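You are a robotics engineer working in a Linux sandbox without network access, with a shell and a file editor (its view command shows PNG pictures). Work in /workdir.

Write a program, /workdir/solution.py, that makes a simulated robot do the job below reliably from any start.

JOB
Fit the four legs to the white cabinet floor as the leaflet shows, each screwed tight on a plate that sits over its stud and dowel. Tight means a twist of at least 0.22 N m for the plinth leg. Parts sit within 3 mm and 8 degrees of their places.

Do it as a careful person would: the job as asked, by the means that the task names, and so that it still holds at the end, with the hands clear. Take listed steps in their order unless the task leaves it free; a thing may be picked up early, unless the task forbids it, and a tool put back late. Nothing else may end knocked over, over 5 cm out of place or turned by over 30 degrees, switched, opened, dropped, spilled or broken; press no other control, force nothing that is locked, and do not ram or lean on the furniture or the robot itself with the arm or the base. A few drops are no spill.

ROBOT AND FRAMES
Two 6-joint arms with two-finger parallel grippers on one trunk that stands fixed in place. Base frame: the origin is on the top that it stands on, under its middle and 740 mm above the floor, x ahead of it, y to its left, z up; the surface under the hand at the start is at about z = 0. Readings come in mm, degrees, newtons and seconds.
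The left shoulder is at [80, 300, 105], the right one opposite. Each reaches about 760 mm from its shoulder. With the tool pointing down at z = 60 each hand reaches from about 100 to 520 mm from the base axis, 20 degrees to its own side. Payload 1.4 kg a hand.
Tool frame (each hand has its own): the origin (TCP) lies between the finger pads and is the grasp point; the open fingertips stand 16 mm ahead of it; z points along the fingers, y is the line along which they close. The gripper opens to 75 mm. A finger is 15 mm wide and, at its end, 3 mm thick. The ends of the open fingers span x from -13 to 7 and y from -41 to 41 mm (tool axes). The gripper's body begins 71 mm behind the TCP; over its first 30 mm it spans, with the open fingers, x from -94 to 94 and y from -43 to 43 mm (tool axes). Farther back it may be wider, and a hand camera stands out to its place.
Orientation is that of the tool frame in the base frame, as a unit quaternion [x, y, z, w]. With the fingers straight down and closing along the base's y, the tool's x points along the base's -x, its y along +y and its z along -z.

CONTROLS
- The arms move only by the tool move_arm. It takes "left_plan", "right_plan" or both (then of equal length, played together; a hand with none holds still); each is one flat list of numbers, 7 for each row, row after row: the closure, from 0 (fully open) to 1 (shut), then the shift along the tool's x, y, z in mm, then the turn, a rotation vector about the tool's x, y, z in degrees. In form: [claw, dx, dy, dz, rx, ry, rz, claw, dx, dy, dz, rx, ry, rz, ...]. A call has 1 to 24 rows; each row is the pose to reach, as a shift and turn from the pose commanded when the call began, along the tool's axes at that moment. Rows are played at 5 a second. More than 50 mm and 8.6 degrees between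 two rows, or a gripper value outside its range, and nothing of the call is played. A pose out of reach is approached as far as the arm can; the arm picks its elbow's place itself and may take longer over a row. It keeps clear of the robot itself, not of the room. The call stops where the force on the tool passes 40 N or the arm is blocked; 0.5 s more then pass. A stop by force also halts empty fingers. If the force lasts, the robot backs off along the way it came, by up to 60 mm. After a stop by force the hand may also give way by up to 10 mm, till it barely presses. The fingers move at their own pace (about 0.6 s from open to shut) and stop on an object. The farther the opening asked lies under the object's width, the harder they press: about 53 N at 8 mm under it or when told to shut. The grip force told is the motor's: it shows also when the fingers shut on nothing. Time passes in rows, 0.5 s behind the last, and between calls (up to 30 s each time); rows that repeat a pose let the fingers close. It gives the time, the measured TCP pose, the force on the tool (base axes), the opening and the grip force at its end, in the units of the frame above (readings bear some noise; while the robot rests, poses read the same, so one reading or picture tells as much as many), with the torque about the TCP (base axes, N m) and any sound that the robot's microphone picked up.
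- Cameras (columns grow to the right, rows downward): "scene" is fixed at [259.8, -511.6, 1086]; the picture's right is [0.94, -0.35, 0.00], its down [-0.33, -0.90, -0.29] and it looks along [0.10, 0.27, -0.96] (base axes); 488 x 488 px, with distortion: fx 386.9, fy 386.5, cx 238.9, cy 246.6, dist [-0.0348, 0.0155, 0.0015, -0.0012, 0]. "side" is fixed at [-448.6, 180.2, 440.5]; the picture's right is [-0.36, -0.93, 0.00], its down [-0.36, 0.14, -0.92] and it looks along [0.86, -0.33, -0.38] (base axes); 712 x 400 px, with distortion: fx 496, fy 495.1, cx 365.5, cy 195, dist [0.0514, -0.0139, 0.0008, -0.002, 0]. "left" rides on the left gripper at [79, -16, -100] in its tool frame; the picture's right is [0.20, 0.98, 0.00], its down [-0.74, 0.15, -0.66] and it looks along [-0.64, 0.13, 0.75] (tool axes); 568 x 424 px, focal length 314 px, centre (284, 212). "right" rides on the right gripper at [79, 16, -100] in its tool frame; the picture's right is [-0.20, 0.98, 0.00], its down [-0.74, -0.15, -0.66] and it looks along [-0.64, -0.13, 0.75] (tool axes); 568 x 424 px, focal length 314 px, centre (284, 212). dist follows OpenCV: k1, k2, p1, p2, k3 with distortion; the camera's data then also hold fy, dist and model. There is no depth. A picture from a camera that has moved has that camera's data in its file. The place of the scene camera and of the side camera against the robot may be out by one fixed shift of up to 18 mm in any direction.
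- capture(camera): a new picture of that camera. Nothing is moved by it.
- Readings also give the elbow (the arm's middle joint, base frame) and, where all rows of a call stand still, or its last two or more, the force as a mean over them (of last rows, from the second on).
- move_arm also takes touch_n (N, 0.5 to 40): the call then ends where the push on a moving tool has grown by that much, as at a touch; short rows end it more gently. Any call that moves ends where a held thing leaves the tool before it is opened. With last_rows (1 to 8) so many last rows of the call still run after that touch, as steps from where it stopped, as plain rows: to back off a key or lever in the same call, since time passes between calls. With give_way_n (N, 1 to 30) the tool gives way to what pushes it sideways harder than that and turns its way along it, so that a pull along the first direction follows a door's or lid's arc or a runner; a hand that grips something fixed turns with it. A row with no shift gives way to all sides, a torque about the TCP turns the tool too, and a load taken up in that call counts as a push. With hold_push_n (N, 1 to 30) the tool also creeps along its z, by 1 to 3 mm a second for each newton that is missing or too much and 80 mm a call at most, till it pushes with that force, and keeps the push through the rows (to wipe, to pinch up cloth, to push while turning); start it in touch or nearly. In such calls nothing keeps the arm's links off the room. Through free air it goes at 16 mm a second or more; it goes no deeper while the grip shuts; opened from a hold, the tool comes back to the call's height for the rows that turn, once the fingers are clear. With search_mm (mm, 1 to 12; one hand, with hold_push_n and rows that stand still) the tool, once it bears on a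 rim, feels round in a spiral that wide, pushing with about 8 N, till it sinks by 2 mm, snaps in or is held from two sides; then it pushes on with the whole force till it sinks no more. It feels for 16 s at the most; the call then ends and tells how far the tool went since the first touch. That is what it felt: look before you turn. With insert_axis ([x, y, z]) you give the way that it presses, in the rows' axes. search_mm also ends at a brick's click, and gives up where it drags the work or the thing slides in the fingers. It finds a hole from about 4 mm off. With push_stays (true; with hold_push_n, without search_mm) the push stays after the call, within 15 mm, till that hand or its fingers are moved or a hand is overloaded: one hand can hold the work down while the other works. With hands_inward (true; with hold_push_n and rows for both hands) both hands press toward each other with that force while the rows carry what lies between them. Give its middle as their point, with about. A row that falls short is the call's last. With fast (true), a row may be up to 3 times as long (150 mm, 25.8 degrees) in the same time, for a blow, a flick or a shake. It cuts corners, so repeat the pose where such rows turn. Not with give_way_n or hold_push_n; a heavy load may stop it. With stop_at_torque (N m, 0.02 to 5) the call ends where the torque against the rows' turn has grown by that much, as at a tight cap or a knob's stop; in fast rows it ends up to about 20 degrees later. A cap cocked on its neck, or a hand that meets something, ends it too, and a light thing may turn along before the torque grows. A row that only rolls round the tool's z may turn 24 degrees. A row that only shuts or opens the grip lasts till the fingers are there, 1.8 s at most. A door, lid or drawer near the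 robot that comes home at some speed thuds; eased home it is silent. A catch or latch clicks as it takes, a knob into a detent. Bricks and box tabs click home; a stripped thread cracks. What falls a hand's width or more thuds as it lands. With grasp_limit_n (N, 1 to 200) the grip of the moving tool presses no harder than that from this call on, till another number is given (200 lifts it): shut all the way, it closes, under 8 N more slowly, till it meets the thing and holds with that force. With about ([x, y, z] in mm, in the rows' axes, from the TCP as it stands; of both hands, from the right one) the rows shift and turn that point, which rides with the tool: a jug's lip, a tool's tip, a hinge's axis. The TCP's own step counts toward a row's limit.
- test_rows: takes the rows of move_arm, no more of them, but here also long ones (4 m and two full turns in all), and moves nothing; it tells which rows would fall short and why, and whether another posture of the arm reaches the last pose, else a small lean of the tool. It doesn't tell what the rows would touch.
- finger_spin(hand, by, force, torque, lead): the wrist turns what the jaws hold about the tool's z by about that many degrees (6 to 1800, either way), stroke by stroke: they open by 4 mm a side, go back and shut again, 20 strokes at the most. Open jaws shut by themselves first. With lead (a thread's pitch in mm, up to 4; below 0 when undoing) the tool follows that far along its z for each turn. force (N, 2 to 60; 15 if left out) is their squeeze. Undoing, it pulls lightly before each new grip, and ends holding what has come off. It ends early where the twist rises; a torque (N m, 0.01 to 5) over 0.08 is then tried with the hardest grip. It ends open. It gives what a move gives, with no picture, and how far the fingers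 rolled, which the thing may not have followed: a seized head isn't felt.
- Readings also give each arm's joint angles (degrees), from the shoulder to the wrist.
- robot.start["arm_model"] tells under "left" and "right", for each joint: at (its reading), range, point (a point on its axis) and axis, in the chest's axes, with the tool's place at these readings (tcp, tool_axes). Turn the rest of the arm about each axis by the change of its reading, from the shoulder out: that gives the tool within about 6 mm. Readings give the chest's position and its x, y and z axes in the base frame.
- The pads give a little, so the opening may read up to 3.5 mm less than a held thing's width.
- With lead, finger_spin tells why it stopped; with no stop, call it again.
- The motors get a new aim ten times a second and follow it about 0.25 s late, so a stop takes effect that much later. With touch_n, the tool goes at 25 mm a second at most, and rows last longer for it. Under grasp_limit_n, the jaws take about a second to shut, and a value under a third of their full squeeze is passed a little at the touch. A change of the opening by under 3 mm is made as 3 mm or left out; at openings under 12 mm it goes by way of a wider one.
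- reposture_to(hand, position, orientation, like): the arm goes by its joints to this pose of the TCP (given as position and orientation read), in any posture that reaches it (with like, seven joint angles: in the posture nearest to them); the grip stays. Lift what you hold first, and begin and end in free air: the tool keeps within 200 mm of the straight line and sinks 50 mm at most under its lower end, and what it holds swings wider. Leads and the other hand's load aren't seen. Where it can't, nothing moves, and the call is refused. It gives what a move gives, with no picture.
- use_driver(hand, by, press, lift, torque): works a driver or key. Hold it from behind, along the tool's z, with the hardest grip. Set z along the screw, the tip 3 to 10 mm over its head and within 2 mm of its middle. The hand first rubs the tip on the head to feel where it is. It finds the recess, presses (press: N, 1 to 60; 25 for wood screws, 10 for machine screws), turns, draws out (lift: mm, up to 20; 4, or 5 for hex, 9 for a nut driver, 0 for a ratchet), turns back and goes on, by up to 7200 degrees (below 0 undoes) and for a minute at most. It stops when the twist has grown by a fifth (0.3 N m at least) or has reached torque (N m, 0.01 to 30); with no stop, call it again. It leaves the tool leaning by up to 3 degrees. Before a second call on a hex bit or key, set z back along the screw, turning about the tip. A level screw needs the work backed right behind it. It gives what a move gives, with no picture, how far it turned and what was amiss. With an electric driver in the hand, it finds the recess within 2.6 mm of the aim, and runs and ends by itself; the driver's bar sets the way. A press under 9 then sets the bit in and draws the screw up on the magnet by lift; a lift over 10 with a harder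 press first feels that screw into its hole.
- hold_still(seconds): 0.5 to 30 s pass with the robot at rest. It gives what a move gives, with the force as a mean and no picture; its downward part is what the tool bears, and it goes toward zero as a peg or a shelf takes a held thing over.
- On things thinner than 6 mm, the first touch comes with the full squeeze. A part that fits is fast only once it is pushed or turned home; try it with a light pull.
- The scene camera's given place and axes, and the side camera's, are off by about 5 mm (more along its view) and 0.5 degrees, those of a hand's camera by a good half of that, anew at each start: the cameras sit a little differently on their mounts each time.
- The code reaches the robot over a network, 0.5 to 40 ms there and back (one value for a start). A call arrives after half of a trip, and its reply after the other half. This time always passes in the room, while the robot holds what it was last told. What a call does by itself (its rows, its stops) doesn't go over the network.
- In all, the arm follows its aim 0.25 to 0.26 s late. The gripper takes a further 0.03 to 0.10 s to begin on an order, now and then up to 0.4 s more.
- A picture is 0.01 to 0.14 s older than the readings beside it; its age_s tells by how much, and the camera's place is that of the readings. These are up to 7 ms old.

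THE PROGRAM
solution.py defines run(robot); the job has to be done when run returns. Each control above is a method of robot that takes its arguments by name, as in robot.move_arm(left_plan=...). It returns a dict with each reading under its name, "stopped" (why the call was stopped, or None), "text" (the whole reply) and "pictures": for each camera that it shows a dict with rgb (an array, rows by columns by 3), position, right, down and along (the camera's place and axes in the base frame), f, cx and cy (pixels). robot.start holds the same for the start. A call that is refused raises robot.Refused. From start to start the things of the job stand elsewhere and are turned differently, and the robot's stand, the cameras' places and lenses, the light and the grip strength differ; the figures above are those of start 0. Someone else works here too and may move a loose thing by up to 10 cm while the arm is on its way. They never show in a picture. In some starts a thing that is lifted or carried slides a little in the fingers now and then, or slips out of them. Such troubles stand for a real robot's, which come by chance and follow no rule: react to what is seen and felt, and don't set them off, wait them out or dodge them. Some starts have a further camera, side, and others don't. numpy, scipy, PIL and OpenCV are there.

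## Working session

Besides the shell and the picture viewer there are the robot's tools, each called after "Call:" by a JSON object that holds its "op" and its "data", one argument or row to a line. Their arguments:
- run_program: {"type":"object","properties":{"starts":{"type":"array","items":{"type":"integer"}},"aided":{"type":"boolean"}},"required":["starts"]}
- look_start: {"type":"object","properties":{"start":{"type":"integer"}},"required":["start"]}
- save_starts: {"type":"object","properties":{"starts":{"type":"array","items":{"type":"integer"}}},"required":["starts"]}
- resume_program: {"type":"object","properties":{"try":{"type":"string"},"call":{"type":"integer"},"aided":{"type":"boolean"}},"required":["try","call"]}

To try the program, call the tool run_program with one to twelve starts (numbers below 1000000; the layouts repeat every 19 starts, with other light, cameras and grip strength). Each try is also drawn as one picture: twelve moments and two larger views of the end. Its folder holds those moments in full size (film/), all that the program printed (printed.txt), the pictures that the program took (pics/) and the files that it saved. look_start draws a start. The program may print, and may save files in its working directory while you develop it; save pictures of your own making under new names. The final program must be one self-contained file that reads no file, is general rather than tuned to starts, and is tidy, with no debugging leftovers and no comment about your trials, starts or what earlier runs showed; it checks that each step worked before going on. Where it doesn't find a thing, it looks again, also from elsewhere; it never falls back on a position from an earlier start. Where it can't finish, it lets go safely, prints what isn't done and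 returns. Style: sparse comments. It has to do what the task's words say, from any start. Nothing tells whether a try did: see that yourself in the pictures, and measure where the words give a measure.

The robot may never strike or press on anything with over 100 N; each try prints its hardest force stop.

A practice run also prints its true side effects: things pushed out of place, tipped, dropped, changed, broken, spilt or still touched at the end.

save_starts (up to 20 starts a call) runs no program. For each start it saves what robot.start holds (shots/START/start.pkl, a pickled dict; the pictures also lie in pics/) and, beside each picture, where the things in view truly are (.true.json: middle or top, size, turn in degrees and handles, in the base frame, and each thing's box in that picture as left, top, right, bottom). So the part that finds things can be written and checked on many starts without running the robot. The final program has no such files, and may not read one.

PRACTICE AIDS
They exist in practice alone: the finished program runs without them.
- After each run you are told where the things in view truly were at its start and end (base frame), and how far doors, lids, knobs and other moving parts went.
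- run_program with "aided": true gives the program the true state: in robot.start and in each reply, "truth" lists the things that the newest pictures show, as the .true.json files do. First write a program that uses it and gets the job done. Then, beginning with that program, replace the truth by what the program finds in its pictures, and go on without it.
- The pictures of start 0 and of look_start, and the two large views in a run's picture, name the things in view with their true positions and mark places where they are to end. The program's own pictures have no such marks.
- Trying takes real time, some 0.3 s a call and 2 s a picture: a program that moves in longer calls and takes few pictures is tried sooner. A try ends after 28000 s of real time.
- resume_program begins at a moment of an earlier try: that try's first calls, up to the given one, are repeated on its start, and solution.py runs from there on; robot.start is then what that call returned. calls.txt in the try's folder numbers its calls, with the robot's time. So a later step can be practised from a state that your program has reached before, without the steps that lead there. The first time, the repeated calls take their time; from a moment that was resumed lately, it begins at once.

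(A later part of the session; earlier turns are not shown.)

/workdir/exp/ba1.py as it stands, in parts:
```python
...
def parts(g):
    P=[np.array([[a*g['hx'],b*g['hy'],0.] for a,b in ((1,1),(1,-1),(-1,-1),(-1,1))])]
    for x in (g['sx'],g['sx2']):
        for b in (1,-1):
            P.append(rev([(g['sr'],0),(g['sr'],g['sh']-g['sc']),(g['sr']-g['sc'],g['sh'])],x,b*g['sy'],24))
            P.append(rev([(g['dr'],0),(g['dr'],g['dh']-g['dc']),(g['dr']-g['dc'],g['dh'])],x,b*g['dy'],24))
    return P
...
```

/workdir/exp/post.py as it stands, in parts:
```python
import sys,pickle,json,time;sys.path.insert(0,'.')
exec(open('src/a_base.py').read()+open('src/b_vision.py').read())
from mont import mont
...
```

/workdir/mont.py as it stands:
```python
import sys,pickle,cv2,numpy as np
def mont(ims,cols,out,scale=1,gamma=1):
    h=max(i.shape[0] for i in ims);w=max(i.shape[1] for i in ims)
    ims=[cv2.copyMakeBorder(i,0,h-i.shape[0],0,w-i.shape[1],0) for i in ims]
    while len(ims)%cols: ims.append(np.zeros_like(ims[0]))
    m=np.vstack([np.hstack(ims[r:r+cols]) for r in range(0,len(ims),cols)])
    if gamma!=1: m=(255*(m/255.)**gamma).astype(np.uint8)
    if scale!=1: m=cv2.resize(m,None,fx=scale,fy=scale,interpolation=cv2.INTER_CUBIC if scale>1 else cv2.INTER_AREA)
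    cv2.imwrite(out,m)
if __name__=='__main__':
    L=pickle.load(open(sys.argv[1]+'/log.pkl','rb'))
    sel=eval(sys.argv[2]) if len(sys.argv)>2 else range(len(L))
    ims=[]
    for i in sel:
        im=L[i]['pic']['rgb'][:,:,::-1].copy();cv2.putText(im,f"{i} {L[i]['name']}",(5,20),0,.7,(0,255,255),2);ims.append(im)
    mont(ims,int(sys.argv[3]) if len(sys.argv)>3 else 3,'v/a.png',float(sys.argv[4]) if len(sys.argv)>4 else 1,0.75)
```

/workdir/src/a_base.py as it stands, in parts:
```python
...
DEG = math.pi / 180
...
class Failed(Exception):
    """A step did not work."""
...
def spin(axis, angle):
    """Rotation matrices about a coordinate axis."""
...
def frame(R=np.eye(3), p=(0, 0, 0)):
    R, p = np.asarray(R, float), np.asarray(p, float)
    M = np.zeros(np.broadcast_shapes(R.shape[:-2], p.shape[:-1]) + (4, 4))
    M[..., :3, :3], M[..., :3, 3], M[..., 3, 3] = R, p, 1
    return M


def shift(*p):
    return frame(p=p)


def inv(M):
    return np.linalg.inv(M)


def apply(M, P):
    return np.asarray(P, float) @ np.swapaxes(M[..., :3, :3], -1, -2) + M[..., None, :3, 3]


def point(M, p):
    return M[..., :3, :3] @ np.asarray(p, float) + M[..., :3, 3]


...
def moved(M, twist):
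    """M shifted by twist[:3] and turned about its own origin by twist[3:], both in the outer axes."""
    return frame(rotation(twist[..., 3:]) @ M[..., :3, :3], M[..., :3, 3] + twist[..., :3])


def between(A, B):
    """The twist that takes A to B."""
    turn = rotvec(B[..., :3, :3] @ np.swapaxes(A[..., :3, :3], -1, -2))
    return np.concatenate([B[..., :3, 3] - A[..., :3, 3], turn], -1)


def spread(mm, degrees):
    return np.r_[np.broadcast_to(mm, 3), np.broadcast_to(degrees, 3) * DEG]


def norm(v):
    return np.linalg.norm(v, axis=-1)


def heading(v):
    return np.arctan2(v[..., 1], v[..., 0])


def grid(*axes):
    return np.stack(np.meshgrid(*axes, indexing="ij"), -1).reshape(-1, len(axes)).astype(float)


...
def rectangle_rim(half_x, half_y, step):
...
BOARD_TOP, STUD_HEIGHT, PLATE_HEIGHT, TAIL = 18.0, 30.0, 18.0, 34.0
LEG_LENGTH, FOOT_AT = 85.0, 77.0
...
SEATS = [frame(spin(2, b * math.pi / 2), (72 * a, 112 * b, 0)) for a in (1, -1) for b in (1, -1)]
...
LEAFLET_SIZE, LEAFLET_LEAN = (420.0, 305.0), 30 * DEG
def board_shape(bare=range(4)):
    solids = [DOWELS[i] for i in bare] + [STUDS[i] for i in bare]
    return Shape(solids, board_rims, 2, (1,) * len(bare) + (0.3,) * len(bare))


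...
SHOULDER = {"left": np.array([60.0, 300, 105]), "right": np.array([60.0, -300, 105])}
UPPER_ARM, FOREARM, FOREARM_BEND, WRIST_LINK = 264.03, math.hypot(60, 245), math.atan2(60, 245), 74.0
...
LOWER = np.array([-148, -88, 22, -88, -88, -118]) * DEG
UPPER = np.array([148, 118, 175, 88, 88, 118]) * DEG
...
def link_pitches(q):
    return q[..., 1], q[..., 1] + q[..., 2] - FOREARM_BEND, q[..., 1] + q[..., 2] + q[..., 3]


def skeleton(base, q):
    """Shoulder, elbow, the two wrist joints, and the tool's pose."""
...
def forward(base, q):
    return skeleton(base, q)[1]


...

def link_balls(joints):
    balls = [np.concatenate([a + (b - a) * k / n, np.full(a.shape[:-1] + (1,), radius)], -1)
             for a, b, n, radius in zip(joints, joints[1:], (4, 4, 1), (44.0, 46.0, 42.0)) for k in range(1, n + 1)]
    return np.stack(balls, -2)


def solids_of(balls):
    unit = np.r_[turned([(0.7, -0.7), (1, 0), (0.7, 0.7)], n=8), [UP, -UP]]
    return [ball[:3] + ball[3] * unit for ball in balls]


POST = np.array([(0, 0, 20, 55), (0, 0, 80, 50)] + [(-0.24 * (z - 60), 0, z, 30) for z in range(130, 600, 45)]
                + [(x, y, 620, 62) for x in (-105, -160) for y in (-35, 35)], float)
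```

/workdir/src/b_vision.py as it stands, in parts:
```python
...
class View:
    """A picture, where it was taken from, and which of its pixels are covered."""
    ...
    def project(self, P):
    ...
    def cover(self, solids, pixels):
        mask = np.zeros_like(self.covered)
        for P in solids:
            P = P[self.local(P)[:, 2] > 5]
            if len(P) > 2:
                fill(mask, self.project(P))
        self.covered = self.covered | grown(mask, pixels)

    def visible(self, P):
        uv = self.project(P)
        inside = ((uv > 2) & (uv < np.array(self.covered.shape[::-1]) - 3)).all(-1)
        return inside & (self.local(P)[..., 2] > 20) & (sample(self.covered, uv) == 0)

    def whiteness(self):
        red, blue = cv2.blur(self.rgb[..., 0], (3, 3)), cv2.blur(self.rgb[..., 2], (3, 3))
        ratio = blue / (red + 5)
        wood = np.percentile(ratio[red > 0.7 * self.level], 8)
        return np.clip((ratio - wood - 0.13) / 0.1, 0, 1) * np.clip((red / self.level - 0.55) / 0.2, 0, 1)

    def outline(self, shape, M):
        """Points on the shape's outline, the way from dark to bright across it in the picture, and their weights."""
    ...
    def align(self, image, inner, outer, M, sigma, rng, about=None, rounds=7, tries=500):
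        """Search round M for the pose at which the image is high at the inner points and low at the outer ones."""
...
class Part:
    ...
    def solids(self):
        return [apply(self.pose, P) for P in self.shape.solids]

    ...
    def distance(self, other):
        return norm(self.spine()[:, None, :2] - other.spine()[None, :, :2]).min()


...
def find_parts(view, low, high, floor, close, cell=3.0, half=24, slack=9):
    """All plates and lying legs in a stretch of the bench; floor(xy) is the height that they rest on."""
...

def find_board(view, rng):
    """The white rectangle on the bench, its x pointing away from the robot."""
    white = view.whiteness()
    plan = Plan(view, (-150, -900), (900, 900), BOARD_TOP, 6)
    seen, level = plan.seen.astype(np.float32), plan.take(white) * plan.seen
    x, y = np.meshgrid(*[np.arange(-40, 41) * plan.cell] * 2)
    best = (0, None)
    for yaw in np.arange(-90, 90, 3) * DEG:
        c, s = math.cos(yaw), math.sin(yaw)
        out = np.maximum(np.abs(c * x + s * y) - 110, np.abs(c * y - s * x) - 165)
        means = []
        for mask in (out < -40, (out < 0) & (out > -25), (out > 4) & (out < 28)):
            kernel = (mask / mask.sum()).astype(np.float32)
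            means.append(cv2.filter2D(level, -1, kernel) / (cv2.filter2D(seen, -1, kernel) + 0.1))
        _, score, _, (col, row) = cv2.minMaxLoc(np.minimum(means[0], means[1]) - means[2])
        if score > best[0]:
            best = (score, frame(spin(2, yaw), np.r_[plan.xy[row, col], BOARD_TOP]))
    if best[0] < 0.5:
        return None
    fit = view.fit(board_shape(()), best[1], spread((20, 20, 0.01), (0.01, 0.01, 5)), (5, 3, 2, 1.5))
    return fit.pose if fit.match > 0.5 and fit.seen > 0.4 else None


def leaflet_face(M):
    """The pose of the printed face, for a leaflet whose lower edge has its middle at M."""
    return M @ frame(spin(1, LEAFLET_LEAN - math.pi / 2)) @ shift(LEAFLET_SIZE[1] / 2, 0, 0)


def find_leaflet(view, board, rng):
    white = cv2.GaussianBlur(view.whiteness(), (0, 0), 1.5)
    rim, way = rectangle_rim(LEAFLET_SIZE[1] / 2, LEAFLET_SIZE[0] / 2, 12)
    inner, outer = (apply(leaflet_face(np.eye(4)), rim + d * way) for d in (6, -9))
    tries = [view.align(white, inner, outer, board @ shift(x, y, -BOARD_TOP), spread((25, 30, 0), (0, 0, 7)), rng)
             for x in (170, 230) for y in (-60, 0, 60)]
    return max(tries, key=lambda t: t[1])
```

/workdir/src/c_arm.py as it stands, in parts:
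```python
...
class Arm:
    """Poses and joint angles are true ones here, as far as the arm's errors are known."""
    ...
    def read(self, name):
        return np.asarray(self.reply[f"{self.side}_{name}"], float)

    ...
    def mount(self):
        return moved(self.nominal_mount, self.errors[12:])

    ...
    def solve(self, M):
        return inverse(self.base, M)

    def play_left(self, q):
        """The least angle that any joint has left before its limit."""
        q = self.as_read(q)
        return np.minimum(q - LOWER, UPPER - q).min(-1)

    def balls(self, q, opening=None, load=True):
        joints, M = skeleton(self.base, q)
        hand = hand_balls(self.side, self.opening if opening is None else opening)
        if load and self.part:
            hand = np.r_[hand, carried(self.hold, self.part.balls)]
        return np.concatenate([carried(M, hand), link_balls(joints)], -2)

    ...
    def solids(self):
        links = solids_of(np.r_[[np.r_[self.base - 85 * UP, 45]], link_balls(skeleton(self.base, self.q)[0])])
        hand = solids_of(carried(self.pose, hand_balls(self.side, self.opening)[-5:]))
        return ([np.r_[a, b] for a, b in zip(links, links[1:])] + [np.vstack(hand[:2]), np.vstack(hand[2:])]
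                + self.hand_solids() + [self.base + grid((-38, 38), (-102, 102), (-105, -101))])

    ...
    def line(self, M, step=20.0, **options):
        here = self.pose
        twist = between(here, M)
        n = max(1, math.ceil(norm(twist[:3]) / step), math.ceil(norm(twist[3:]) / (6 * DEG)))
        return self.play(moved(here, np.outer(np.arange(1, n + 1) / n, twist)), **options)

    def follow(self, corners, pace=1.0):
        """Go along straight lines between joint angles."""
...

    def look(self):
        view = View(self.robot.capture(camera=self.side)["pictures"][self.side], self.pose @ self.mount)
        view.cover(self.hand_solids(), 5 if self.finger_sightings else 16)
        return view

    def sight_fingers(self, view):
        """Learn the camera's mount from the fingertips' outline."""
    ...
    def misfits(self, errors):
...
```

View /workdir/v/a.png

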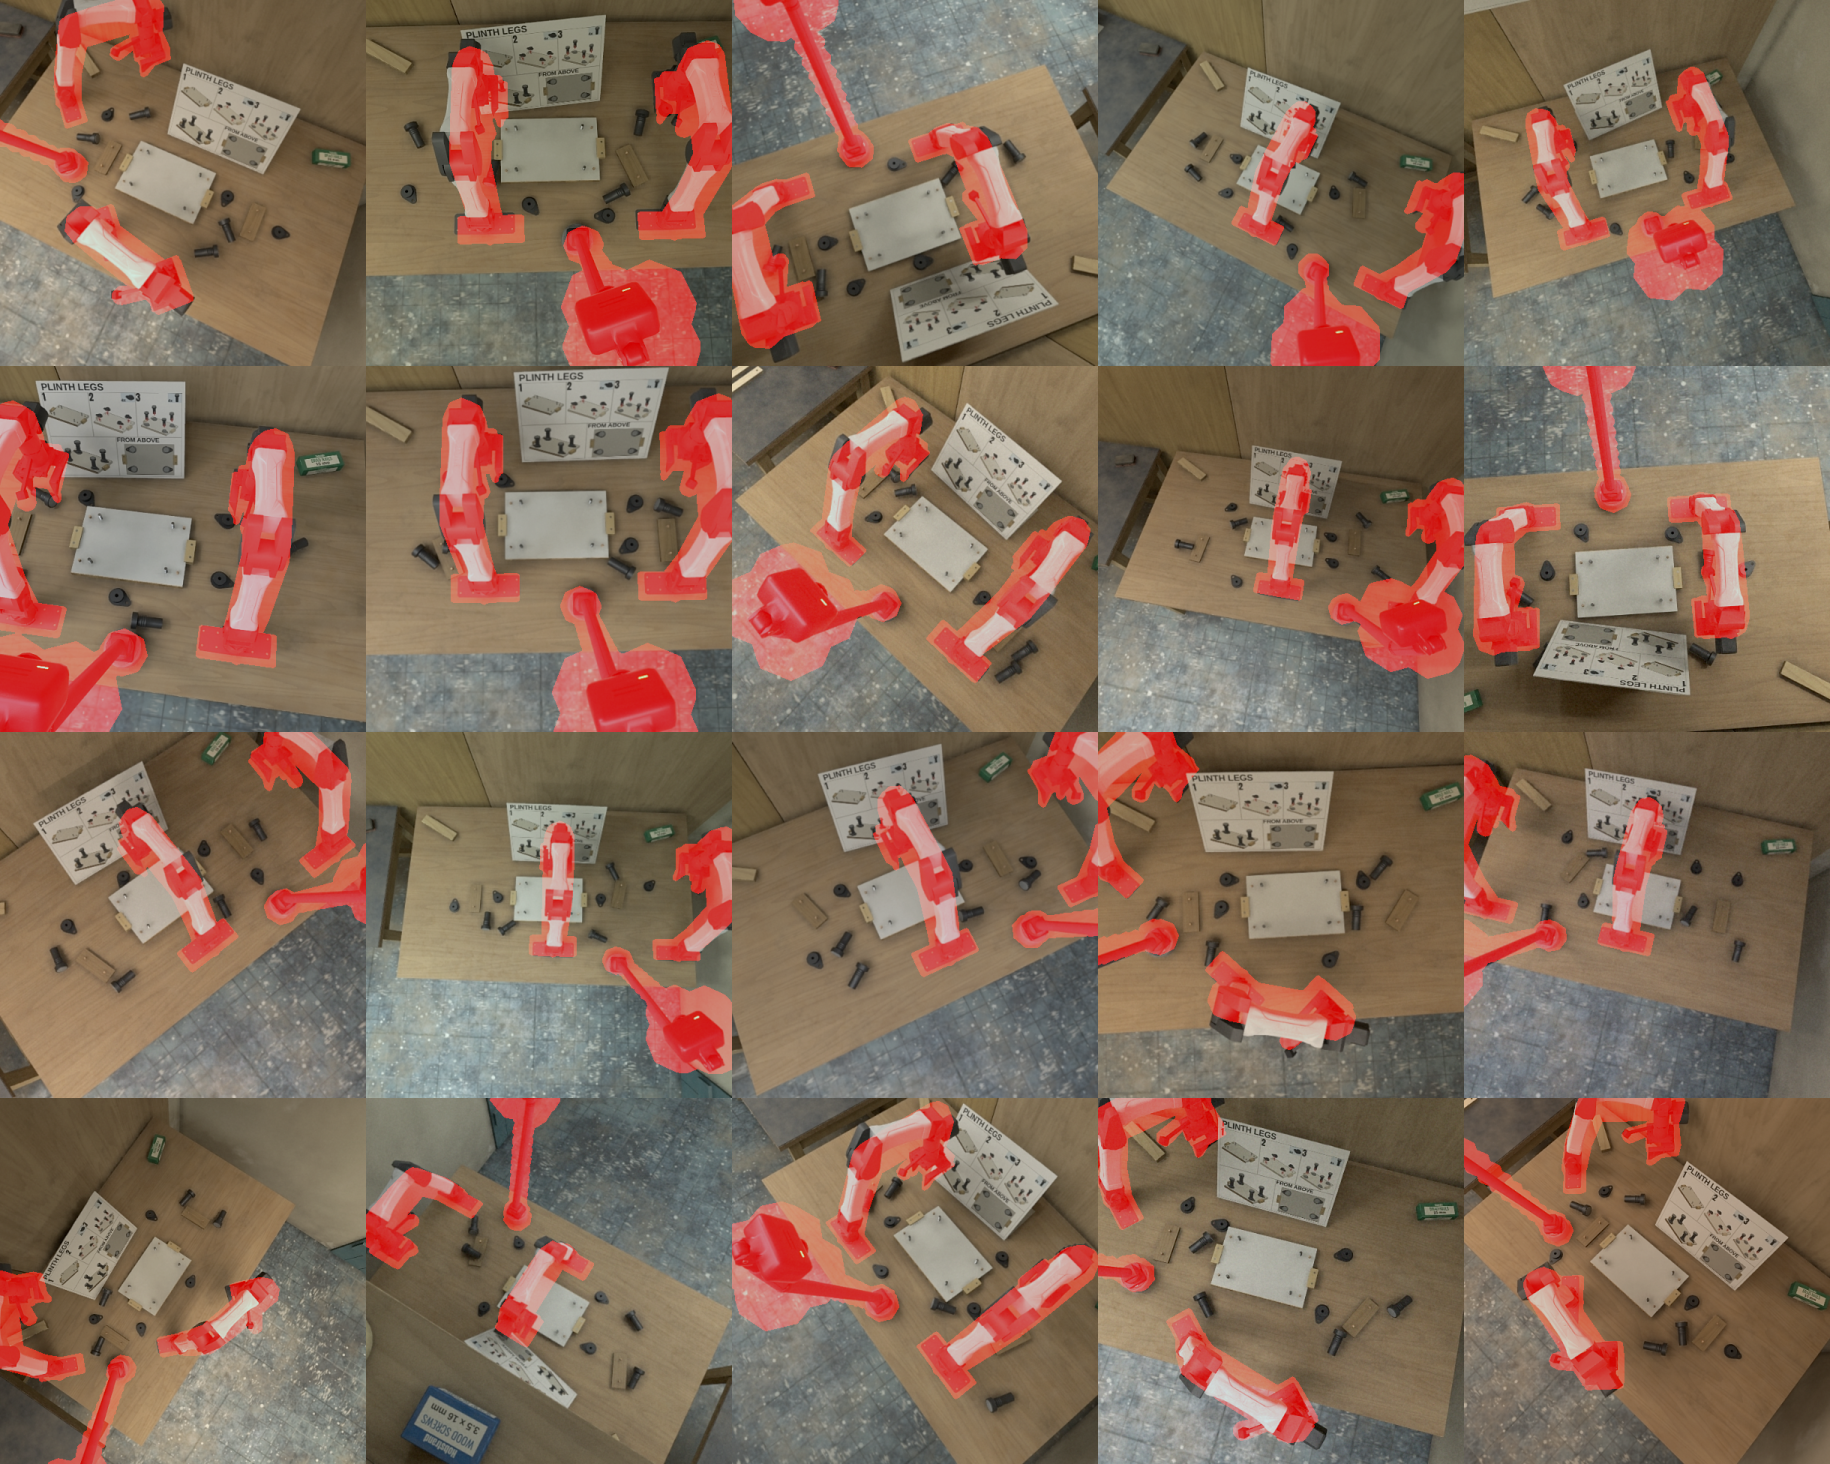

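```bash
cd /workdir && python3 - <<'E'
s=open('src/a_base.py').read()
a=s.index("def link_balls");b=s.index("def solids_of")
s=s[:a]+'''def link_balls(joints):
    """Upper arm, forearm, wrist, and the motor that stands out from the wrist."""
    _, elbow, wrist, hand = joints
    across = np.cross(elbow - wrist, hand - wrist)
    motor = hand + 60 * np.cross(across / np.maximum(norm(across), 1e-9)[..., None], hand - wrist) / WRIST_LINK
    centres = [a + (b - a) * k / n for a, b, n in zip(joints, joints[1:], (4, 4, 1)) for k in range(1, n + 1)]
    return np.stack(centres + [motor], -2)


'''+s[b:]
# simpler: use the joint angles directly
a=s.index("def link_balls");b=s.index("def solids_of")
s=s[:a]+'''def link_balls(joints, q):
    """Upper arm, forearm, wrist, and the motor that stands out from the wrist."""
    motor = joints[-1] - 60 * (spin(2, q[..., 0]) @ spin(1, link_pitches(q)[2]))[..., 0]
    centres = [a + (b - a) * k / n for a, b, n in zip(joints, joints[1:], (4, 4, 1)) for k in range(1, n + 1)]
    centres = np.stack(centres + [motor], -2)
    radii = np.array([40, 40, 44, 52, 48, 42, 40, 42, 42, 36.0])
    return np.concatenate([centres, np.broadcast_to(radii[:, None], centres.shape[:-1] + (1,))], -1)


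'''+s[b:]
s=s.replace("[(x, y, 620, 62) for x in (-105, -160) for y in (-35, 35)]","[(x, y, 615, 48) for x in (-100, -150) for y in (-32, 32)]")
open('src/a_base.py','w').write(s)
s=open('src/c_arm.py').read()
s=s.replace("link_balls(joints)], -2)","link_balls(joints, q)], -2)").replace("link_balls(skeleton(self.base, self.q)[0])])","self.balls(self.q)[-10:]])")
open('src/c_arm.py','w').write(s)
E
cat > src/d_room.py <<'E'


# ---------------------------------------------------------------- keeping clear

CLUTTER = 28.0      # things lower than this are not looked for
TIP_BALLS = 14


def block(M, half, radius=0.0):
    """A box about M's origin, widened sideways by radius; a cylinder if it has no width of its own."""
    return inv(M), np.array(half, float), radius


def upright_cylinder(M, radius, low, high):
    return block(M @ shift(0, 0, (low + high) / 2), (0, 0, (high - low) / 2), radius)


def part_blocks(part):
    if part.kind == "leg":
        return [upright_cylinder(part.pose, 15, 0, 68), upright_cylinder(part.pose, 24, 68, LEG_LENGTH)]
    return [upright_cylinder(part.pose, 19, 0, PLATE_HEIGHT), block(part.pose @ shift(8, 0, 2), (14, 0, 2), 24)]


def gaps_to(balls, blocks, limit=60.0):
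    """Each ball's distance from the nearest block, up to a limit."""
    flat = balls.reshape(-1, 4).astype(np.float32)
    gaps = np.full(len(flat), limit, np.float32)
    for to_local, half, radius in blocks:
        to_local = to_local.astype(np.float32)
        beyond = np.abs(to_local[:3, :3] @ flat[:, :3].T + to_local[:3, 3:]) - half[:, None].astype(np.float32)
        near = np.flatnonzero(beyond.max(0) < flat[:, 3] + (radius + limit))
        x, y, z = np.maximum(beyond[:, near], 0)
        gaps[near] = np.minimum(gaps[near], np.hypot(np.maximum(np.hypot(x, y) - radius, 0), z) - flat[near, 3])
    return gaps.reshape(balls.shape[:-1])


class Room:
    """What is known of the things around the robot."""

    def __init__(self, arms, rng):
        self.arms, self.rng = arms, rng
        self.board = self.leaflet = None
        self.loose = []
        self.fitted = {"plate": {}, "leg": {}}

    def things(self):
        return self.loose + [part for parts in self.fitted.values() for part in parts.values()]

    def bare_seats(self):
        return [i for i in range(len(SEATS)) if i not in self.fitted["plate"]]

    def floor(self, xy):
        local = apply(inv(self.board), np.concatenate([xy, 0 * xy[..., :1]], -1).reshape(-1, 3))
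        return BOARD_TOP * (np.abs(local[:, :2]) < (110, 165)).all(1).reshape(np.shape(xy)[:-1])

    def on_bench(self, p):
        return (np.abs(point(inv(self.board), p)[:2]) < (420, 690)).all()

    def leaflet_solid(self):
        return apply(leaflet_face(self.leaflet), grid(*[(-size / 2, size / 2) for size in LEAFLET_SIZE[::-1]], [0]))

    def blocks(self, arm, without=()):
        B = self.board
        blocks = [block(B @ shift(0, 0, -9), (110, 165, 9)),
                  block(B @ shift(1000, 0, 0), (510, 2000, 2000)), block(B @ shift(0, -1520, 0), (2000, 500, 2000)),
                  block(leaflet_face(self.leaflet) @ shift(0, 0, -60), (LEAFLET_SIZE[1] / 2, LEAFLET_SIZE[0] / 2, 64))]
        blocks += [block(B @ shift(0, y, -6), (36, 15, 12)) for y in (-180, 180)]
        blocks += [upright_cylinder(B @ S, 5, 0, STUD_HEIGHT) for S in SEATS]
        blocks += [upright_cylinder(B @ S @ shift(TAIL, 0, 0), 4, 0, 10) for S in SEATS]
        blocks += [b for part in self.things() if part not in without for b in part_blocks(part)]
        robot = [POST + np.r_[arm.errors[:3], 0]]
        for other in self.arms:
            if other is not arm:
                robot += [other.balls(other.q)[[0, 1, 20, 21, 28, 34, 40, 41, *range(-10, 0)]] + (0, 0, 0, 15)]
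                blocks.append(upright_cylinder(frame(p=other.base), 55, -105, 40))
        return blocks + [upright_cylinder(frame(p=b[:3]), b[3], -0.8 * b[3], 0.8 * b[3]) for b in np.vstack(robot)]

    def clearance(self, arm, q, blocks):
        """How far the arm and its load keep from everything, low clutter included."""
        balls = arm.balls(q)
        hand = balls[..., :-10, :]
        own = gaps_to(hand, [upright_cylinder(frame(p=arm.base), 45, -105, 45)]).min(-1)
        return np.minimum(np.minimum(gaps_to(balls, blocks), balls[..., 2] - balls[..., 3] - CLUTTER).min(-1), own)

    def route(self, arm, goal, margin):
        """Corners of a free way to the goal's joint angles, or None."""
        blocks, start = self.blocks(arm), arm.q
        ends = self.clearance(arm, np.array([start, goal]), blocks)

        def free(corners):
            q = np.vstack([np.linspace(a, b, 2 + int(np.abs(b - a).max() / (2 * DEG)))
                           for a, b in zip(corners, corners[1:])])
            run = np.r_[0, np.cumsum(norm(np.diff(forward(arm.base, q)[:, :3, 3], axis=0)))]
            needed = np.minimum(margin, np.minimum(ends[0] + 0.15 * run, ends[1] + 0.15 * (run[-1] - run)) - 3)
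            return (self.clearance(arm, q, blocks) >= needed).all()

        if free([start, goal]):
            return [start, goal]
        for attempt in range(900):
            size = (6 + attempt / 8) * DEG
            lift = np.array([0, -1, 0.3, 0.5, 0, 0]) * size * self.rng.uniform(0.2, 1.3, (2, 1))
            along = np.sort(self.rng.uniform(0, 1, (2, 1)), 0) if attempt % 2 else np.array([[0], [1]])
            vias = start + (goal - start) * along + lift + self.rng.normal(0, 0.4 * size, (2, 6))
            corners = [start, *np.clip(vias, LOWER + 8 * DEG, UPPER - 8 * DEG), goal]
            if free(corners):
                return next((c for c in (corners[:2] + corners[3:], corners[:1] + corners[2:]) if free(c)), corners)
        return None
E
cat > src/e_look.py <<'E'


# ---------------------------------------------------------------- finding things

FOLDED = np.array([0, -25, 100, 78, 0, 0]) * DEG


class Surveyor:
    """Finds the things, moves the arms about, and calibrates them on the board."""

    def __init__(self, robot):
        self.robot, self.rng = robot, np.random.default_rng(0)
        self.arms = [Arm(robot, side) for side in SHOULDER]
        self.room = Room(self.arms, self.rng)
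        self.scene_pose = None

    def go(self, arm, q, pace=1.0):
        for _ in range(3):
            corners = self.room.route(arm, q, 25 if arm.calibrated else 45)
            if corners is None:
                raise Failed(f"no free way for the {arm.side} arm")
            if arm.follow(corners, pace):
                return
        raise Failed(f"the {arm.side} arm was stopped on its way")

    def park(self, arm, turns=(100, 130, 70, 40, 0)):
        blocks = self.room.blocks(arm)
        for turn in turns:
            q = FOLDED + np.r_[turn * DEG * (1 if arm.side == "left" else -1), np.zeros(5)]
            if self.room.clearance(arm, q, blocks) > 50:
                if np.abs(arm.q - q).max() > 8 * DEG:
                    self.go(arm, q)
                return

    def scene_view(self, picture=None):
        view = View(picture or self.robot.capture(camera="scene")["pictures"]["scene"], self.scene_pose)
        view.cover(solids_of(POST) + [P for arm in self.arms for P in arm.solids()], 4)
        return view

    def find_board(self, view):
        """Fix the board's place and the leaflet's, and set the scene camera right against the board."""
        seen = find_board(view)
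        if seen is None:
            return False
        if self.room.board is None:
            self.room.board = frame(spin(2, heading(seen[:3, 0])), np.r_[seen[:2, 3], BOARD_TOP])
        self.scene_pose = view.pose = self.room.board @ inv(seen) @ view.pose
        self.room.leaflet = find_leaflet(view, self.room.board, self.rng)
        return True

    def survey(self, view):
        """Bring the list of loose parts up to date as far as the view shows them."""
        room = self.room
        view.cover([room.leaflet_solid()] + [P for parts in room.fitted.values() for p in parts.values()
                                             for P in p.solids()], 2)
        corners = apply(room.board, grid((-420, 420), (-690, 690), [0]))[:, :2]
        found = [part for part in find_parts(view, corners.min(0), corners.max(0), room.floor, False)
                 if room.on_bench(part.middle) and part.score > 0.3]
        hidden = [part for part in room.loose if view.visible(np.vstack(part.solids())).mean() < 0.8
                  and all(part.distance(other) > 26 for other in found)]
        room.loose = found + hidden

    def sight_board(self, arm, view, doubt=1.0):
        """The board as this view shows it, or None. The arm learns from it."""
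        room, M = self.room, self.room.board
        if doubt > 1:
            rim, way = rectangle_rim(110, 165, 12)
            white = cv2.GaussianBlur(view.whiteness(), (0, 0), 2)
            M = max((view.align(white, apply(M, rim + 5 * way), apply(M, rim - 7 * way), M,
                                doubt * spread((4, 4, 2), 0.6), self.rng, arm.pose) for _ in range(3)),
                    key=lambda found: found[1])[0]
        fit = view.fit(board_shape(room.bare_seats()), M, spread(6, 1.5), (12, 8, 4, 2, 2))
        debug("board", arm.side, view, [(board_shape(room.bare_seats()), fit.pose)], fit.match, fit.seen,
              between(room.board, fit.pose) / spread(1, 1))
        if fit.match < 0.7 or fit.seen < (0.4 if doubt > 1 else 0.12):
            return None
        arm.sight_board(view, fit, room.board)
        return fit.pose

    def board_viewpoints(self, arm, n=6000):
        """Free joint angles from which the hand's camera sees much of the board, and how much."""
        room, rng = self.room, self.rng
        R = (spin(2, heading(room.board[:3, 3] - arm.base) + rng.uniform(-0.7, 0.7, n))
             @ spin(1, math.pi - rng.uniform(-15, 60, n) * DEG) @ spin(0, rng.uniform(-0.5, 0.5, n))
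             @ spin(2, rng.uniform(-2, 2, n)))
        sight = R @ arm.mount[:3, :3] @ np.array([0, -0.25, 0.97])
        eye = room.board[:3, 3] + rng.normal(0, 30, (n, 3)) * (1, 1, 0) - sight * rng.uniform(230, 380, (n, 1))
        q = arm.solve(frame(R, eye - R @ arm.mount[:3, 3]))
        q = q[(arm.play_left(q) > 5 * DEG) & (sight[:, 2] < -0.55)]
        q = q[room.clearance(arm, q, room.blocks(arm)) > 45]
        X = apply(inv(forward(arm.base, q) @ arm.mount) @ room.board, rectangle_rim(110, 165, 20)[0])
        x, y = X[..., 0] / np.maximum(X[..., 2], 1), X[..., 1] / np.maximum(X[..., 2], 1)
        between_fingers = (np.abs(x + 0.05 * (1 if arm.side == "left" else -1)) < 0.22) & (y < 0.35)
        return q, ((np.abs(x) < 0.83) & (y > -0.6) & ((y < 0.25 * np.abs(x) - 0.15) | between_fingers)).mean(1)

    def calibrate(self, arm, views=7):
        q, share = self.board_viewpoints(arm)
        if len(q) < views:
            raise Failed(f"the {arm.side} hand cannot look at the board")
        good, used = share >= min(0.5, np.quantile(share, 0.7)), []
        q, share = q[good], share[good]
        for _ in range(2 * views):
            novelty = np.min([norm((q - u) * (1, 1, 1, 1, 1.5, 0.5)) for u in used] + [np.ones(len(q))], 0)
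            best = np.argmax(novelty + share - 0.15 * np.abs(q - arm.q).max(1))
            used.append(q[best])
            self.go(arm, q[best])
            view = arm.look()
            arm.sight_fingers(view)
            view = arm.view_of(view.picture)
            self.sight_board(arm, view, (5, 3, 2, 1.5, 1.5, 1.2, 1.2)[len(arm.board_sightings)])
            if len(arm.board_sightings) == views:
                arm.calibrated = True
                return
        raise Failed(f"the {arm.side} hand's camera does not find the board")
E
python3 - <<'E'
s=open('/workdir/src/c_arm.py').read()
s=s.replace('''    def look(self):
        view = View(self.robot.capture(camera=self.side)["pictures"][self.side], self.pose @ self.mount)
''','''    def look(self):
        return self.view_of(self.robot.capture(camera=self.side)["pictures"][self.side])

    def view_of(self, picture):
        view = View(picture, self.pose @ self.mount)
''')
open('/workdir/src/c_arm.py','w').write(s)
s=open('/workdir/src/b_vision.py').read()
s=s.replace("def find_board(view, rng):","def find_board(view):")
s=s.replace("spread((20, 20, 0.01), (0.01, 0.01, 5)), (5, 3, 2, 1.5))","spread((20, 20, 10), (0.3, 0.3, 5)), (5, 3, 2, 1.5))")
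s=s.replace("return max(tries, key=lambda t: t[1])","return max(tries, key=lambda t: t[1])[0]")
open('/workdir/src/b_vision.py','w').write(s)
E
cat > src/z_debug.py <<'E'


import pickle, time
np.set_printoptions(precision=2, suppress=True, linewidth=170)
LOG = []
def debug(name, side=None, view=None, drawn=(), *rest):
    n = ""
    if view is not None:
        n = len(LOG)
        im = view.picture["rgb"][:, :, ::-1].copy()
        im = cv2.resize((255 * (im / 255.0) ** 0.75).astype(np.uint8), None, fx=2, fy=2, interpolation=cv2.INTER_CUBIC)
        for shape, M in drawn:
            P = view.outline(shape, M)[0]
            if len(P):
                for u, s in zip(view.project(P), view.visible(P)):
                    if np.abs(u).max() < 5000:
                        cv2.circle(im, tuple(((u * 2 + 0.5) * 16).astype(int)), 14, (0, 0, 255) if s else (255, 160, 0), -1, cv2.LINE_AA, 4)
        cv2.putText(im, f"{n} {name}", (8, 34), 0, 1.2, (0, 255, 255), 3)
        cv2.imwrite(f"d{n:03d}.jpg", im, [1, 85])
        LOG.append(dict(name=name, side=side, pic={k: (cv2.imencode(".png", v)[1] if k == "rgb" else v) for k, v in view.picture.items()},
                        pose=view.pose.copy(), covered=cv2.imencode(".png", view.covered)[1], drawn=[M for _, M in drawn]))
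    print(n, name, side or "", *[f"{x:.2f}" if isinstance(x, float) else x for x in rest], flush=True)
def dump(extra=None):
    pickle.dump(LOG, open("log.pkl", "wb"))
    if extra is not None: pickle.dump(extra, open("state.pkl", "wb"))
E
cat > dm.py <<'E'
import sys,cv2,glob
from mont import mont
ims=[cv2.imread(f'{sys.argv[1]}/d{i:03d}.jpg') for i in eval(sys.argv[2])]
ims=[i for i in ims if i is not None]
mont(ims,int(sys.argv[3]) if len(sys.argv)>3 else 3,'v/a.png',float(sys.argv[4]) if len(sys.argv)>4 else .5)
E
cat > exp/e4.py <<'E'

def run(robot):
    S=Surveyor(robot)
    v=S.scene_view(robot.start['pictures']['scene'])
    print(S.find_board(v));S.survey(v)
    debug('scene',None,v,[(p.shape,p.pose) for p in S.room.loose],len(S.room.loose))
    for a in S.arms: S.park(a)
    v=S.scene_view();S.find_board(v);S.survey(v)
    debug('scene',None,v,[(p.shape,p.pose) for p in S.room.loose],[(p.kind[0],round(p.score,2)) for p in S.room.loose])
    for a in S.arms:
        try:
            t=time.process_time();S.calibrate(a);print('cpu',time.process_time()-t)
        except Failed as e: print(e)
        print(a.side,a.errors[:3],a.errors[3:12]/DEG,a.errors[12:]/spread(1,1),'res',np.abs(a.misfits(a.errors)[18:]).max())
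        for k in range(3):
            M=moved(a.pose,S.rng.normal(0,1,6)*spread(4,1));out=[]
            for i in range(7): a.line(M);o=between(a.pose,M)/spread(1,1);out.append('%.1f/%.1f'%(norm(o[:3]),norm(o[3:])))
            print(*out)
        S.park(a)
    dump()
E
cat src/a_base.py src/b_vision.py src/c_arm.py src/d_room.py src/e_look.py src/z_debug.py exp/e4.py > solution.py && python3 -c "import solution"
```

```text
(no output)
```

Call:
{"op": "run_program", "data": {
  "starts": [9,0,3]
}}

```text
start 9: the program ran to its end; ended at 94 s after 80 calls; force stops 0; side effects: none; picture: runs/006_start9/film.png
truly, at the start (base frame, mm): leg plate middle [286.0, 444.0, 9.0], turned 125.0 degrees; leg plate middle [157.0, 206.0, 9.0], turned 47.0 degrees; leg plate middle [127.0, -110.0, 9.0], turned 24.0 degrees; leg plate middle [250.0, -234.0, 9.0], turned -176.0 degrees; plinth leg middle [260.0, 310.0, 20.0], turned -105.0 degrees; plinth leg middle [555.0, 265.0, 20.0], turned 149.0 degrees; plinth leg middle [332.0, -320.0, 20.0], turned -20.0 degrees; plinth leg middle [533.0, -248.0, 20.0], turned -135.0 degrees; leg stand middle [372.0, 338.0, 13.0], turned -97.0 degrees; leg stand middle [379.0, -372.0, 13.0], turned -68.0 degrees; leaflet middle [551.0, -6.0, 133.0], turned -100.0 degrees; brad box middle [670.0, -530.0, 18.0], turned -73.0 degrees; pine offcut middle [670.0, 610.0, 10.0], turned -121.0 degrees
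truly, at the end (base frame, mm): leg plate middle [286.0, 444.0, 9.0], turned 125.0 degrees; leg plate middle [157.0, 206.0, 9.0], turned 47.0 degrees; leg plate middle [127.0, -110.0, 9.0], turned 24.0 degrees; leg plate middle [250.0, -234.0, 9.0], turned -176.0 degrees; plinth leg middle [260.0, 310.0, 20.0], turned -105.0 degrees; plinth leg middle [555.0, 265.0, 20.0], turned 149.0 degrees; plinth leg middle [332.0, -320.0, 20.0], turned -20.0 degrees; plinth leg middle [533.0, -248.0, 20.0], turned -135.0 degrees; leg stand middle [372.0, 338.0, 13.0], turned -97.0 degrees; leg stand middle [379.0, -372.0, 13.0], turned -68.0 degrees
True
0 scene  3
1 scene  [('p', 0.85), ('p', 0.82), ('p', 0.72), ('l', 0.58), ('p', 0.57), ('l', 0.47), ('l', 0.45)]
2 board left 0.93 0.85 [-3.36 -4.45 -0.05 -0.73  0.39 -0.62]
3 board left 0.89 0.87 [-0.29 -3.95  4.41 -1.09  0.32  0.28]
4 board left 0.91 0.84 [ 0.32  3.58 -2.26 -0.33  0.34 -0.06]
5 board left 0.92 0.78 [-0.2   1.3  -1.91  0.37  0.39  0.02]
6 board left 0.89 0.81 [ 0.15  1.47 -1.6   0.19  0.13  0.18]
7 board left 0.45 0.71 [ 0.52 27.74  1.87 -0.77  0.75 -0.28]
8 board left 0.94 0.78 [-2.45 -2.28  1.4  -0.54  0.78 -0.17]
9 board left 0.92 0.71 [ 1.36  2.81 -0.07  0.33  1.02  0.27]
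cpu 2.4443009570000003
left [ 0.03 -2.69  0.34] [ 0.53 -0.01 -0.33  0.95 -0.44  0.6   0.06  0.15  0.04] [-1.36  0.73  1.44 -0.56 -0.1   0.03] res 2.4575224699654195
1.1/0.8 0.7/0.2 1.1/0.3 0.3/0.4 0.5/0.2 1.4/0.3 1.5/0.2
1.9/0.3 0.8/0.3 1.0/0.3 1.1/0.3 0.8/0.3 1.7/0.2 0.7/0.4
0.9/0.2 0.9/0.2 0.7/0.2 0.5/0.3 0.8/0.4 0.8/0.2 1.0/0.1
10 board right 0.89 0.93 [-16.73   5.62  -7.33   1.83   4.77  -0.38]
11 board right 0.86 0.84 [ 4.34 -3.5  -1.98 -0.1  -0.03 -0.24]
12 board right 0.85 0.76 [-0.24 -1.26 -0.48 -0.12  0.13 -0.33]
13 board right 0.38 0.99 [ 0.92 -9.44 -0.42 -2.21 -0.43 -1.64]
14 board right 0.88 0.83 [-1.01 -2.27 -0.95 -0.49  0.38 -0.16]
15 board right 0.94 0.93 [-1.09  0.82 -2.09 -0.09  0.35 -0.  ]
16 board right 0.88 0.76 [ 1.57  0.27  0.81  0.22 -0.   -0.26]
17 board right 0.84 0.88 [-2.53 -1.43 -4.54 -0.62  0.67  0.04]
cpu 2.337898946
right [-10.62   2.62   0.36] [ 0.64 -0.1  -1.2  -1.63  3.37 -1.57  0.06  0.13  0.04] [-0.67  0.17  0.44 -0.2  -0.08 -0.06] res 1.4889413858846812
2.8/1.1 2.1/0.8 0.6/0.3 0.6/0.3 0.6/0.3 0.5/0.1 0.4/0.1
1.8/0.2 0.6/0.3 0.7/0.2 1.1/0.2 1.4/0.4 0.5/0.1 0.6/0.2
0.9/0.3 0.5/0.2 0.2/0.2 1.3/0.7 1.4/0.4 1.2/0.3 1.0/0.2

start 0: the program ran to its end; ended at 138 s after 107 calls; force stops 0; side effects: none; picture: runs/006_start0/film.png
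truly, at the start (base frame, mm): leg plate middle [206.0, 179.0, 9.0], turned 41.0 degrees; leg plate middle [-4.0, -117.0, 9.0], turned -120.0 degrees; leg plate middle [673.0, -525.0, 9.0], turned -35.0 degrees; leg plate middle [532.0, -332.0, 9.0], turned -137.0 degrees; plinth leg middle [97.0, 93.0, 20.0], turned 78.0 degrees; plinth leg middle [329.0, 122.0, 20.0], turned -103.0 degrees; plinth leg middle [486.0, -448.0, 20.0], turned -160.0 degrees; plinth leg middle [383.0, -494.0, 20.0], turned -122.0 degrees; pine offcut middle [184.0, 481.0, 10.0], turned -76.0 degrees; leg stand middle [150.0, -12.0, 13.0], turned -44.0 degrees; leaflet middle [626.0, -73.0, 133.0], turned -45.0 degrees; leg stand middle [590.0, -449.0, 13.0], turned -45.0 degrees
truly, at the end (base frame, mm): leg plate middle [206.0, 179.0, 9.0], turned 41.0 degrees; leg plate middle [-4.0, -117.0, 9.0], turned -120.0 degrees; leg plate middle [673.0, -525.0, 9.0], turned -35.0 degrees; leg plate middle [532.0, -332.0, 9.0], turned -137.0 degrees; plinth leg middle [97.0, 93.0, 20.0], turned 78.0 degrees; plinth leg middle [329.0, 122.0, 20.0], turned -103.0 degrees; plinth leg middle [486.0, -448.0, 20.0], turned -160.0 degrees; plinth leg middle [383.0, -494.0, 20.0], turned -122.0 degrees; pine offcut middle [184.0, 481.0, 10.0], turned -76.0 degrees; sanding block middle [-106.0, 771.0, 14.0], turned -28.0 degrees
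.8  22.57 13.04 -1.56 -4.03  4.28]
3 board left 0.40 0.78 [  2.14   2.8  -11.98   1.35  -0.67  -0.24]
4 board left 0.36 0.93 [ 8.03  6.99 -1.92 -3.83  3.7  -0.21]
5 board left 0.44 0.89 [ 3.1   8.03  5.   -4.57 -6.85 -1.34]
6 board left 0.10 0.85 [ -8.58  40.97   5.03   2.97  -6.48 -10.35]
7 board left 0.13 0.81 [ -5.41 -63.87   4.59  -2.12   1.1   -3.05]
8 board left 0.13 0.76 [-7.2  56.56 -6.92  2.69  2.92  1.97]
9 board left 0.32 0.88 [-16.02  14.71 -13.63  -2.93   2.1    0.51]
10 board left 0.12 0.67 [-12.13  -2.24   9.2   -0.32   1.77 -11.15]
11 board left 0.09 0.72 [ -9.04 -22.33  22.51  -2.42  -5.84  -3.13]
12 board left 0.09 0.85 [ 20.48  23.95  46.49  -0.5  -11.19  -3.29]
13 board left 0.15 0.83 [32.48 27.68 27.64 -3.52 -1.95 -0.34]
14 board left 0.13 0.77 [-3.31  7.6   1.4   1.54  0.58  0.66]
15 board left 0.48 0.68 [ 5.23  4.79 -3.3   0.53 -1.65 -0.32]
the left hand's camera does not find the board
left [0. 0. 0.] [0.   0.   0.   0.   0.   0.   0.06 0.2  0.15] [-2.89  0.88  0.53 -0.02 -0.02  0.01] res 0.13586213655562457
3.8/0.9 1.7/0.3 2.9/0.5 1.9/0.2 1.9/0.3 1.0/0.2 1.1/0.1
1.6/0.5 1.3/0.3 3.0/0.4 3.3/0.2 2.2/0.3 0.8/0.3 1.4/0.2
1.2/0.3 1.7/0.4 2.4/0.2 3.2/0.3 3.2/0.1 5.7/0.7 2.2/0.5
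16 board right 0.26 0.77 [ 17.35 -20.93   5.53   1.9   -5.05  -4.31]
17 board right 0.27 0.94 [ -9.38 -55.1    5.31  -4.     3.16  -0.14]
18 board right 0.41 0.88 [-18.4   -6.39   0.97   3.72  -0.73  -1.4 ]
19 board right 0.12 0.62 [-5.99 29.89 16.06  2.84 -3.1   4.63]
20 board right 0.10 0.84 [-7.64 50.14 -3.77  0.11  2.08  5.97]
21 board right 0.22 0.68 [ -3.37 -37.87  14.48  -1.02  -1.64  -2.69]
22 board right 0.08 0.71 [-11.36  26.72  10.29   1.14   0.09   5.55]
23 board right 0.29 0.72 [ 9.06 -8.55 27.93  0.9  -5.52 -0.58]
24 board right 0.09 0.68 [ 20.38 -24.87   9.29  -3.74   0.03  -9.65]
25 board right 0.30 0.90 [  7.77 -44.34  -4.96  -5.46   1.66  -4.86]
26 board right 0.41 0.58 [-28.4   10.19  -7.73  -2.01   2.08  -0.37]
27 board right 0.46 0.78 [  0.21  -8.18 -16.21  -3.05  -0.04  -0.64]
28 board right 0.15 0.78 [30.33 42.74 16.49  2.76 -2.01  3.39]
29 board right 0.20 0.83 [-17.2   13.17   5.78   1.74  -1.9   -0.63]
the right hand's camera does not find the board
right [0. 0. 0.] [0.   0.   0.   0.   0.   0.   0.06 0.2  0.15] [ 5.64  1.33 -5.17  0.03  0.01 -0.02] res 0.11567045601001195
3.1/0.2 1.0/0.1 1.0/0.3 1.0/0.1 1.6/0.3 0.6/0.5 0.8/0.1
1.0/0.1 1.0/0.2 0.7/0.2 0.8/0.3 1.3/0.7 2.3/0.6 0.4/0.4
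1.3/0.3 1.4/0.6 1.0/0.1 0.5/0.4 0.5/0.4 1.9/0.1 1.6/0.1

start 3: the program ran to its end; ended at 126 s after 106 calls; force stops 0; side effects: none; picture: runs/006_start3/film.png
truly, at the start (base frame, mm): leg plate middle [309.0, 563.0, 9.0], turned 88.0 degrees; leg plate middle [134.0, 520.0, 9.0], turned 117.0 degrees; leg plate middle [363.0, 67.0, 9.0], turned 32.0 degrees; leg plate middle [33.0, 128.0, 9.0], turned -159.0 degrees; plinth leg middle [311.0, 769.0, 20.0], turned -86.0 degrees; plinth leg middle [149.0, 698.0, 20.0], turned -180.0 degrees; plinth leg middle [124.0, 210.0, 20.0], turned 153.0 degrees; plinth leg middle [464.0, -9.0, 20.0], turned -23.0 degrees; leaflet middle [573.0, 420.0, 133.0], turned -88.0 degrees; leg stand middle [367.0, -56.0, 13.0], turned -70.0 degrees; brad box middle [670.0, -230.0, 18.0], turned -73.0 degrees; leg stand middle [300.0, 695.0, 13.0], turned -90.0 degrees
truly, at the end (base frame, mm): leg plate middle [309.0, 563.0, 9.0], turned 88.0 degrees; leg plate middle [134.0, 520.0, 9.0], turned 117.0 degrees; leg plate middle [363.0, 67.0, 9.0], turned 32.0 degrees; leg plate middle [33.0, 128.0, 9.0], turned -159.0 degrees; plinth leg middle [311.0, 769.0, 20.0], turned -86.0 degrees; plinth leg middle [149.0, 698.0, 20.0], turned -180.0 degrees; plinth leg middle [124.0, 210.0, 20.0], turned 153.0 degrees; plinth leg middle [464.0, -9.0, 20.0], turned -23.0 degrees; leg stand middle [300.0, 695.0, 13.0], turned -90.0 degrees
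 0.35 0.81 [  0.36 -39.73 -10.26  -0.33   1.7   -2.99]
4 board left 0.23 0.73 [ -8.86 -34.11 -10.91   1.15   1.26  -3.35]
5 board left 0.39 0.61 [  3.55 -54.4   -3.02  -0.75  -3.73  -2.5 ]
6 board left 0.18 0.50 [-20.83 -85.73 -44.39  -4.46   1.53  -1.3 ]
7 board left 0.04 0.64 [-20.82 -32.05  -9.18  -0.83   0.36   2.61]
8 board left 0.08 0.76 [-16.64 -12.52 -24.66  -0.47   4.82   1.99]
9 board left 0.06 0.62 [-32.46 -32.59 -14.61  -1.19   2.31  -5.01]
10 board left 0.07 0.56 [-30.05  -8.55 -11.54  -0.03   1.94  -3.01]
11 board left 0.64 0.63 [ 1.93  7.59 -4.43 -1.69  0.91 -2.61]
12 board left 0.02 0.60 [-30.09 -54.76  -9.07  -2.95   4.05  -3.41]
13 board left 0.42 0.54 [-15.48   3.18   4.03   1.68   3.45  -1.15]
14 board left 0.39 0.68 [  8.69 -27.65  -3.61   4.78   2.98   5.01]
15 board left 0.41 0.74 [ 7.2  44.64  2.73 -1.29  1.44 -2.31]
the left hand's camera does not find the board
left [0. 0. 0.] [0.   0.   0.   0.   0.   0.   0.06 0.2  0.15] [-1.18  1.74  2.16 -0.05  0.03 -0.  ] res 0.1071894960635493
1.9/0.3 0.7/0.2 0.9/0.2 1.1/0.5 0.4/0.1 0.7/0.1 0.6/0.3
1.0/0.1 0.7/0.3 0.7/0.2 0.2/0.4 0.9/0.4 1.2/0.3 1.0/0.4
1.5/0.4 0.8/0.3 1.1/0.4 0.9/0.1 0.9/0.3 0.7/0.4 0.7/0.5
16 board right 0.09 0.78 [-30.43 -44.73 -25.32  -5.42  -0.86  -2.89]
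17 board right 0.10 0.88 [-21.67 -29.16 -10.94  -2.11   3.32  -0.84]
18 board right 0.25 0.72 [ -7.67 -22.83  -6.61  -3.96  -2.44  -2.18]
19 board right 0.19 0.74 [ 11.85 -51.58 -46.06  -6.82   6.72  -2.56]
20 board right 0.09 0.84 [-12.12 -50.7  -43.37  -6.86  -2.35  -3.21]
21 board right 0.31 0.68 [ 11.59 -55.11 -12.26  -2.16   1.93  -1.87]
22 board right 0.23 0.68 [ 13.27 -47.12 -38.95  -6.27  -0.85  -0.93]
23 board right 0.24 0.84 [-15.56 -23.41 -50.36  -1.54  -2.44  -1.9 ]
24 board right 0.39 0.75 [ 12.11 -55.2  -17.46  -2.25   2.59  -1.93]
25 board right 0.21 0.74 [  1.15 -26.94 -30.86  -3.29   0.92  -0.84]
26 board right 0.13 0.69 [  8.72 -81.94 -29.44  -6.86   1.39  -0.01]
27 board right 0.20 0.54 [ -2.32 -66.21 -27.85  -4.81   1.08   0.6 ]
28 board right 0.11 0.69 [-14.5  -34.99 -22.13  -2.44  -0.3   -4.66]
29 board right 0.04 0.85 [-17.09 -35.34 -27.16  -3.32   2.14  -3.87]
the right hand's camera does not find the board
right [0. 0. 0.] [0.   0.   0.   0.   0.   0.   0.06 0.2  0.15] [-3.87 -2.55  0.02  0.04 -0.05  0.02] res 0.22547192771992483
0.9/0.4 1.2/0.2 1.2/0.3 1.1/0.2 1.0/0.3 1.0/0.3 2.2/0.6
1.5/1.0 0.6/0.5 2.0/0.5 2.9/0.4 3.9/0.3 0.7/0.2 0.6/0.3
1.6/0.4 1.9/0.4 1.0/0.2 1.3/0.5 0.5/0.2 0.9/0.2 1.9/0.0
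```

```bash
cd /workdir; head -c 900 runs/006_start0/printed.txt; python3 dm.py runs/006_start0 "[1,2,3,4,7,16,17,18,19]" 3 .5; cp v/a.png v/b.png; python3 dm.py runs/006_start3 "[1,2,3,4,7,16,17,18,19]" 3 .5
```

```text
True
0 scene  8
1 scene  [('p', 0.81), ('p', 0.79), ('l', 0.79), ('l', 0.78), ('l', 0.76), ('l', 0.74), ('p', 0.7), ('p', 0.76)]
2 board left 0.06 0.79 [68.8  22.57 13.04 -1.56 -4.03  4.28]
3 board left 0.40 0.78 [  2.14   2.8  -11.98   1.35  -0.67  -0.24]
4 board left 0.36 0.93 [ 8.03  6.99 -1.92 -3.83  3.7  -0.21]
5 board left 0.44 0.89 [ 3.1   8.03  5.   -4.57 -6.85 -1.34]
6 board left 0.10 0.85 [ -8.58  40.97   5.03   2.97  -6.48 -10.35]
7 board left 0.13 0.81 [ -5.41 -63.87   4.59  -2.12   1.1   -3.05]
8 board left 0.13 0.76 [-7.2  56.56 -6.92  2.69  2.92  1.97]
9 board left 0.32 0.88 [-16.02  14.71 -13.63  -2.93   2.1    0.51]
10 board left 0.12 0.67 [-12.13  -2.24   9.2   -0.32   1.77 -11.15]
11 board left 0.09 0.72 [ -9.04 -22.33  22.51  -2.42  -5.84  -3.13]
12 board left 0.09 0.85 [ 20.48  23.95  46.49  -0.5  -11.19  -3.29]
13 board left 0.15 0.83 [32.48 27.68 27.64 -3.52 -1.95 
```

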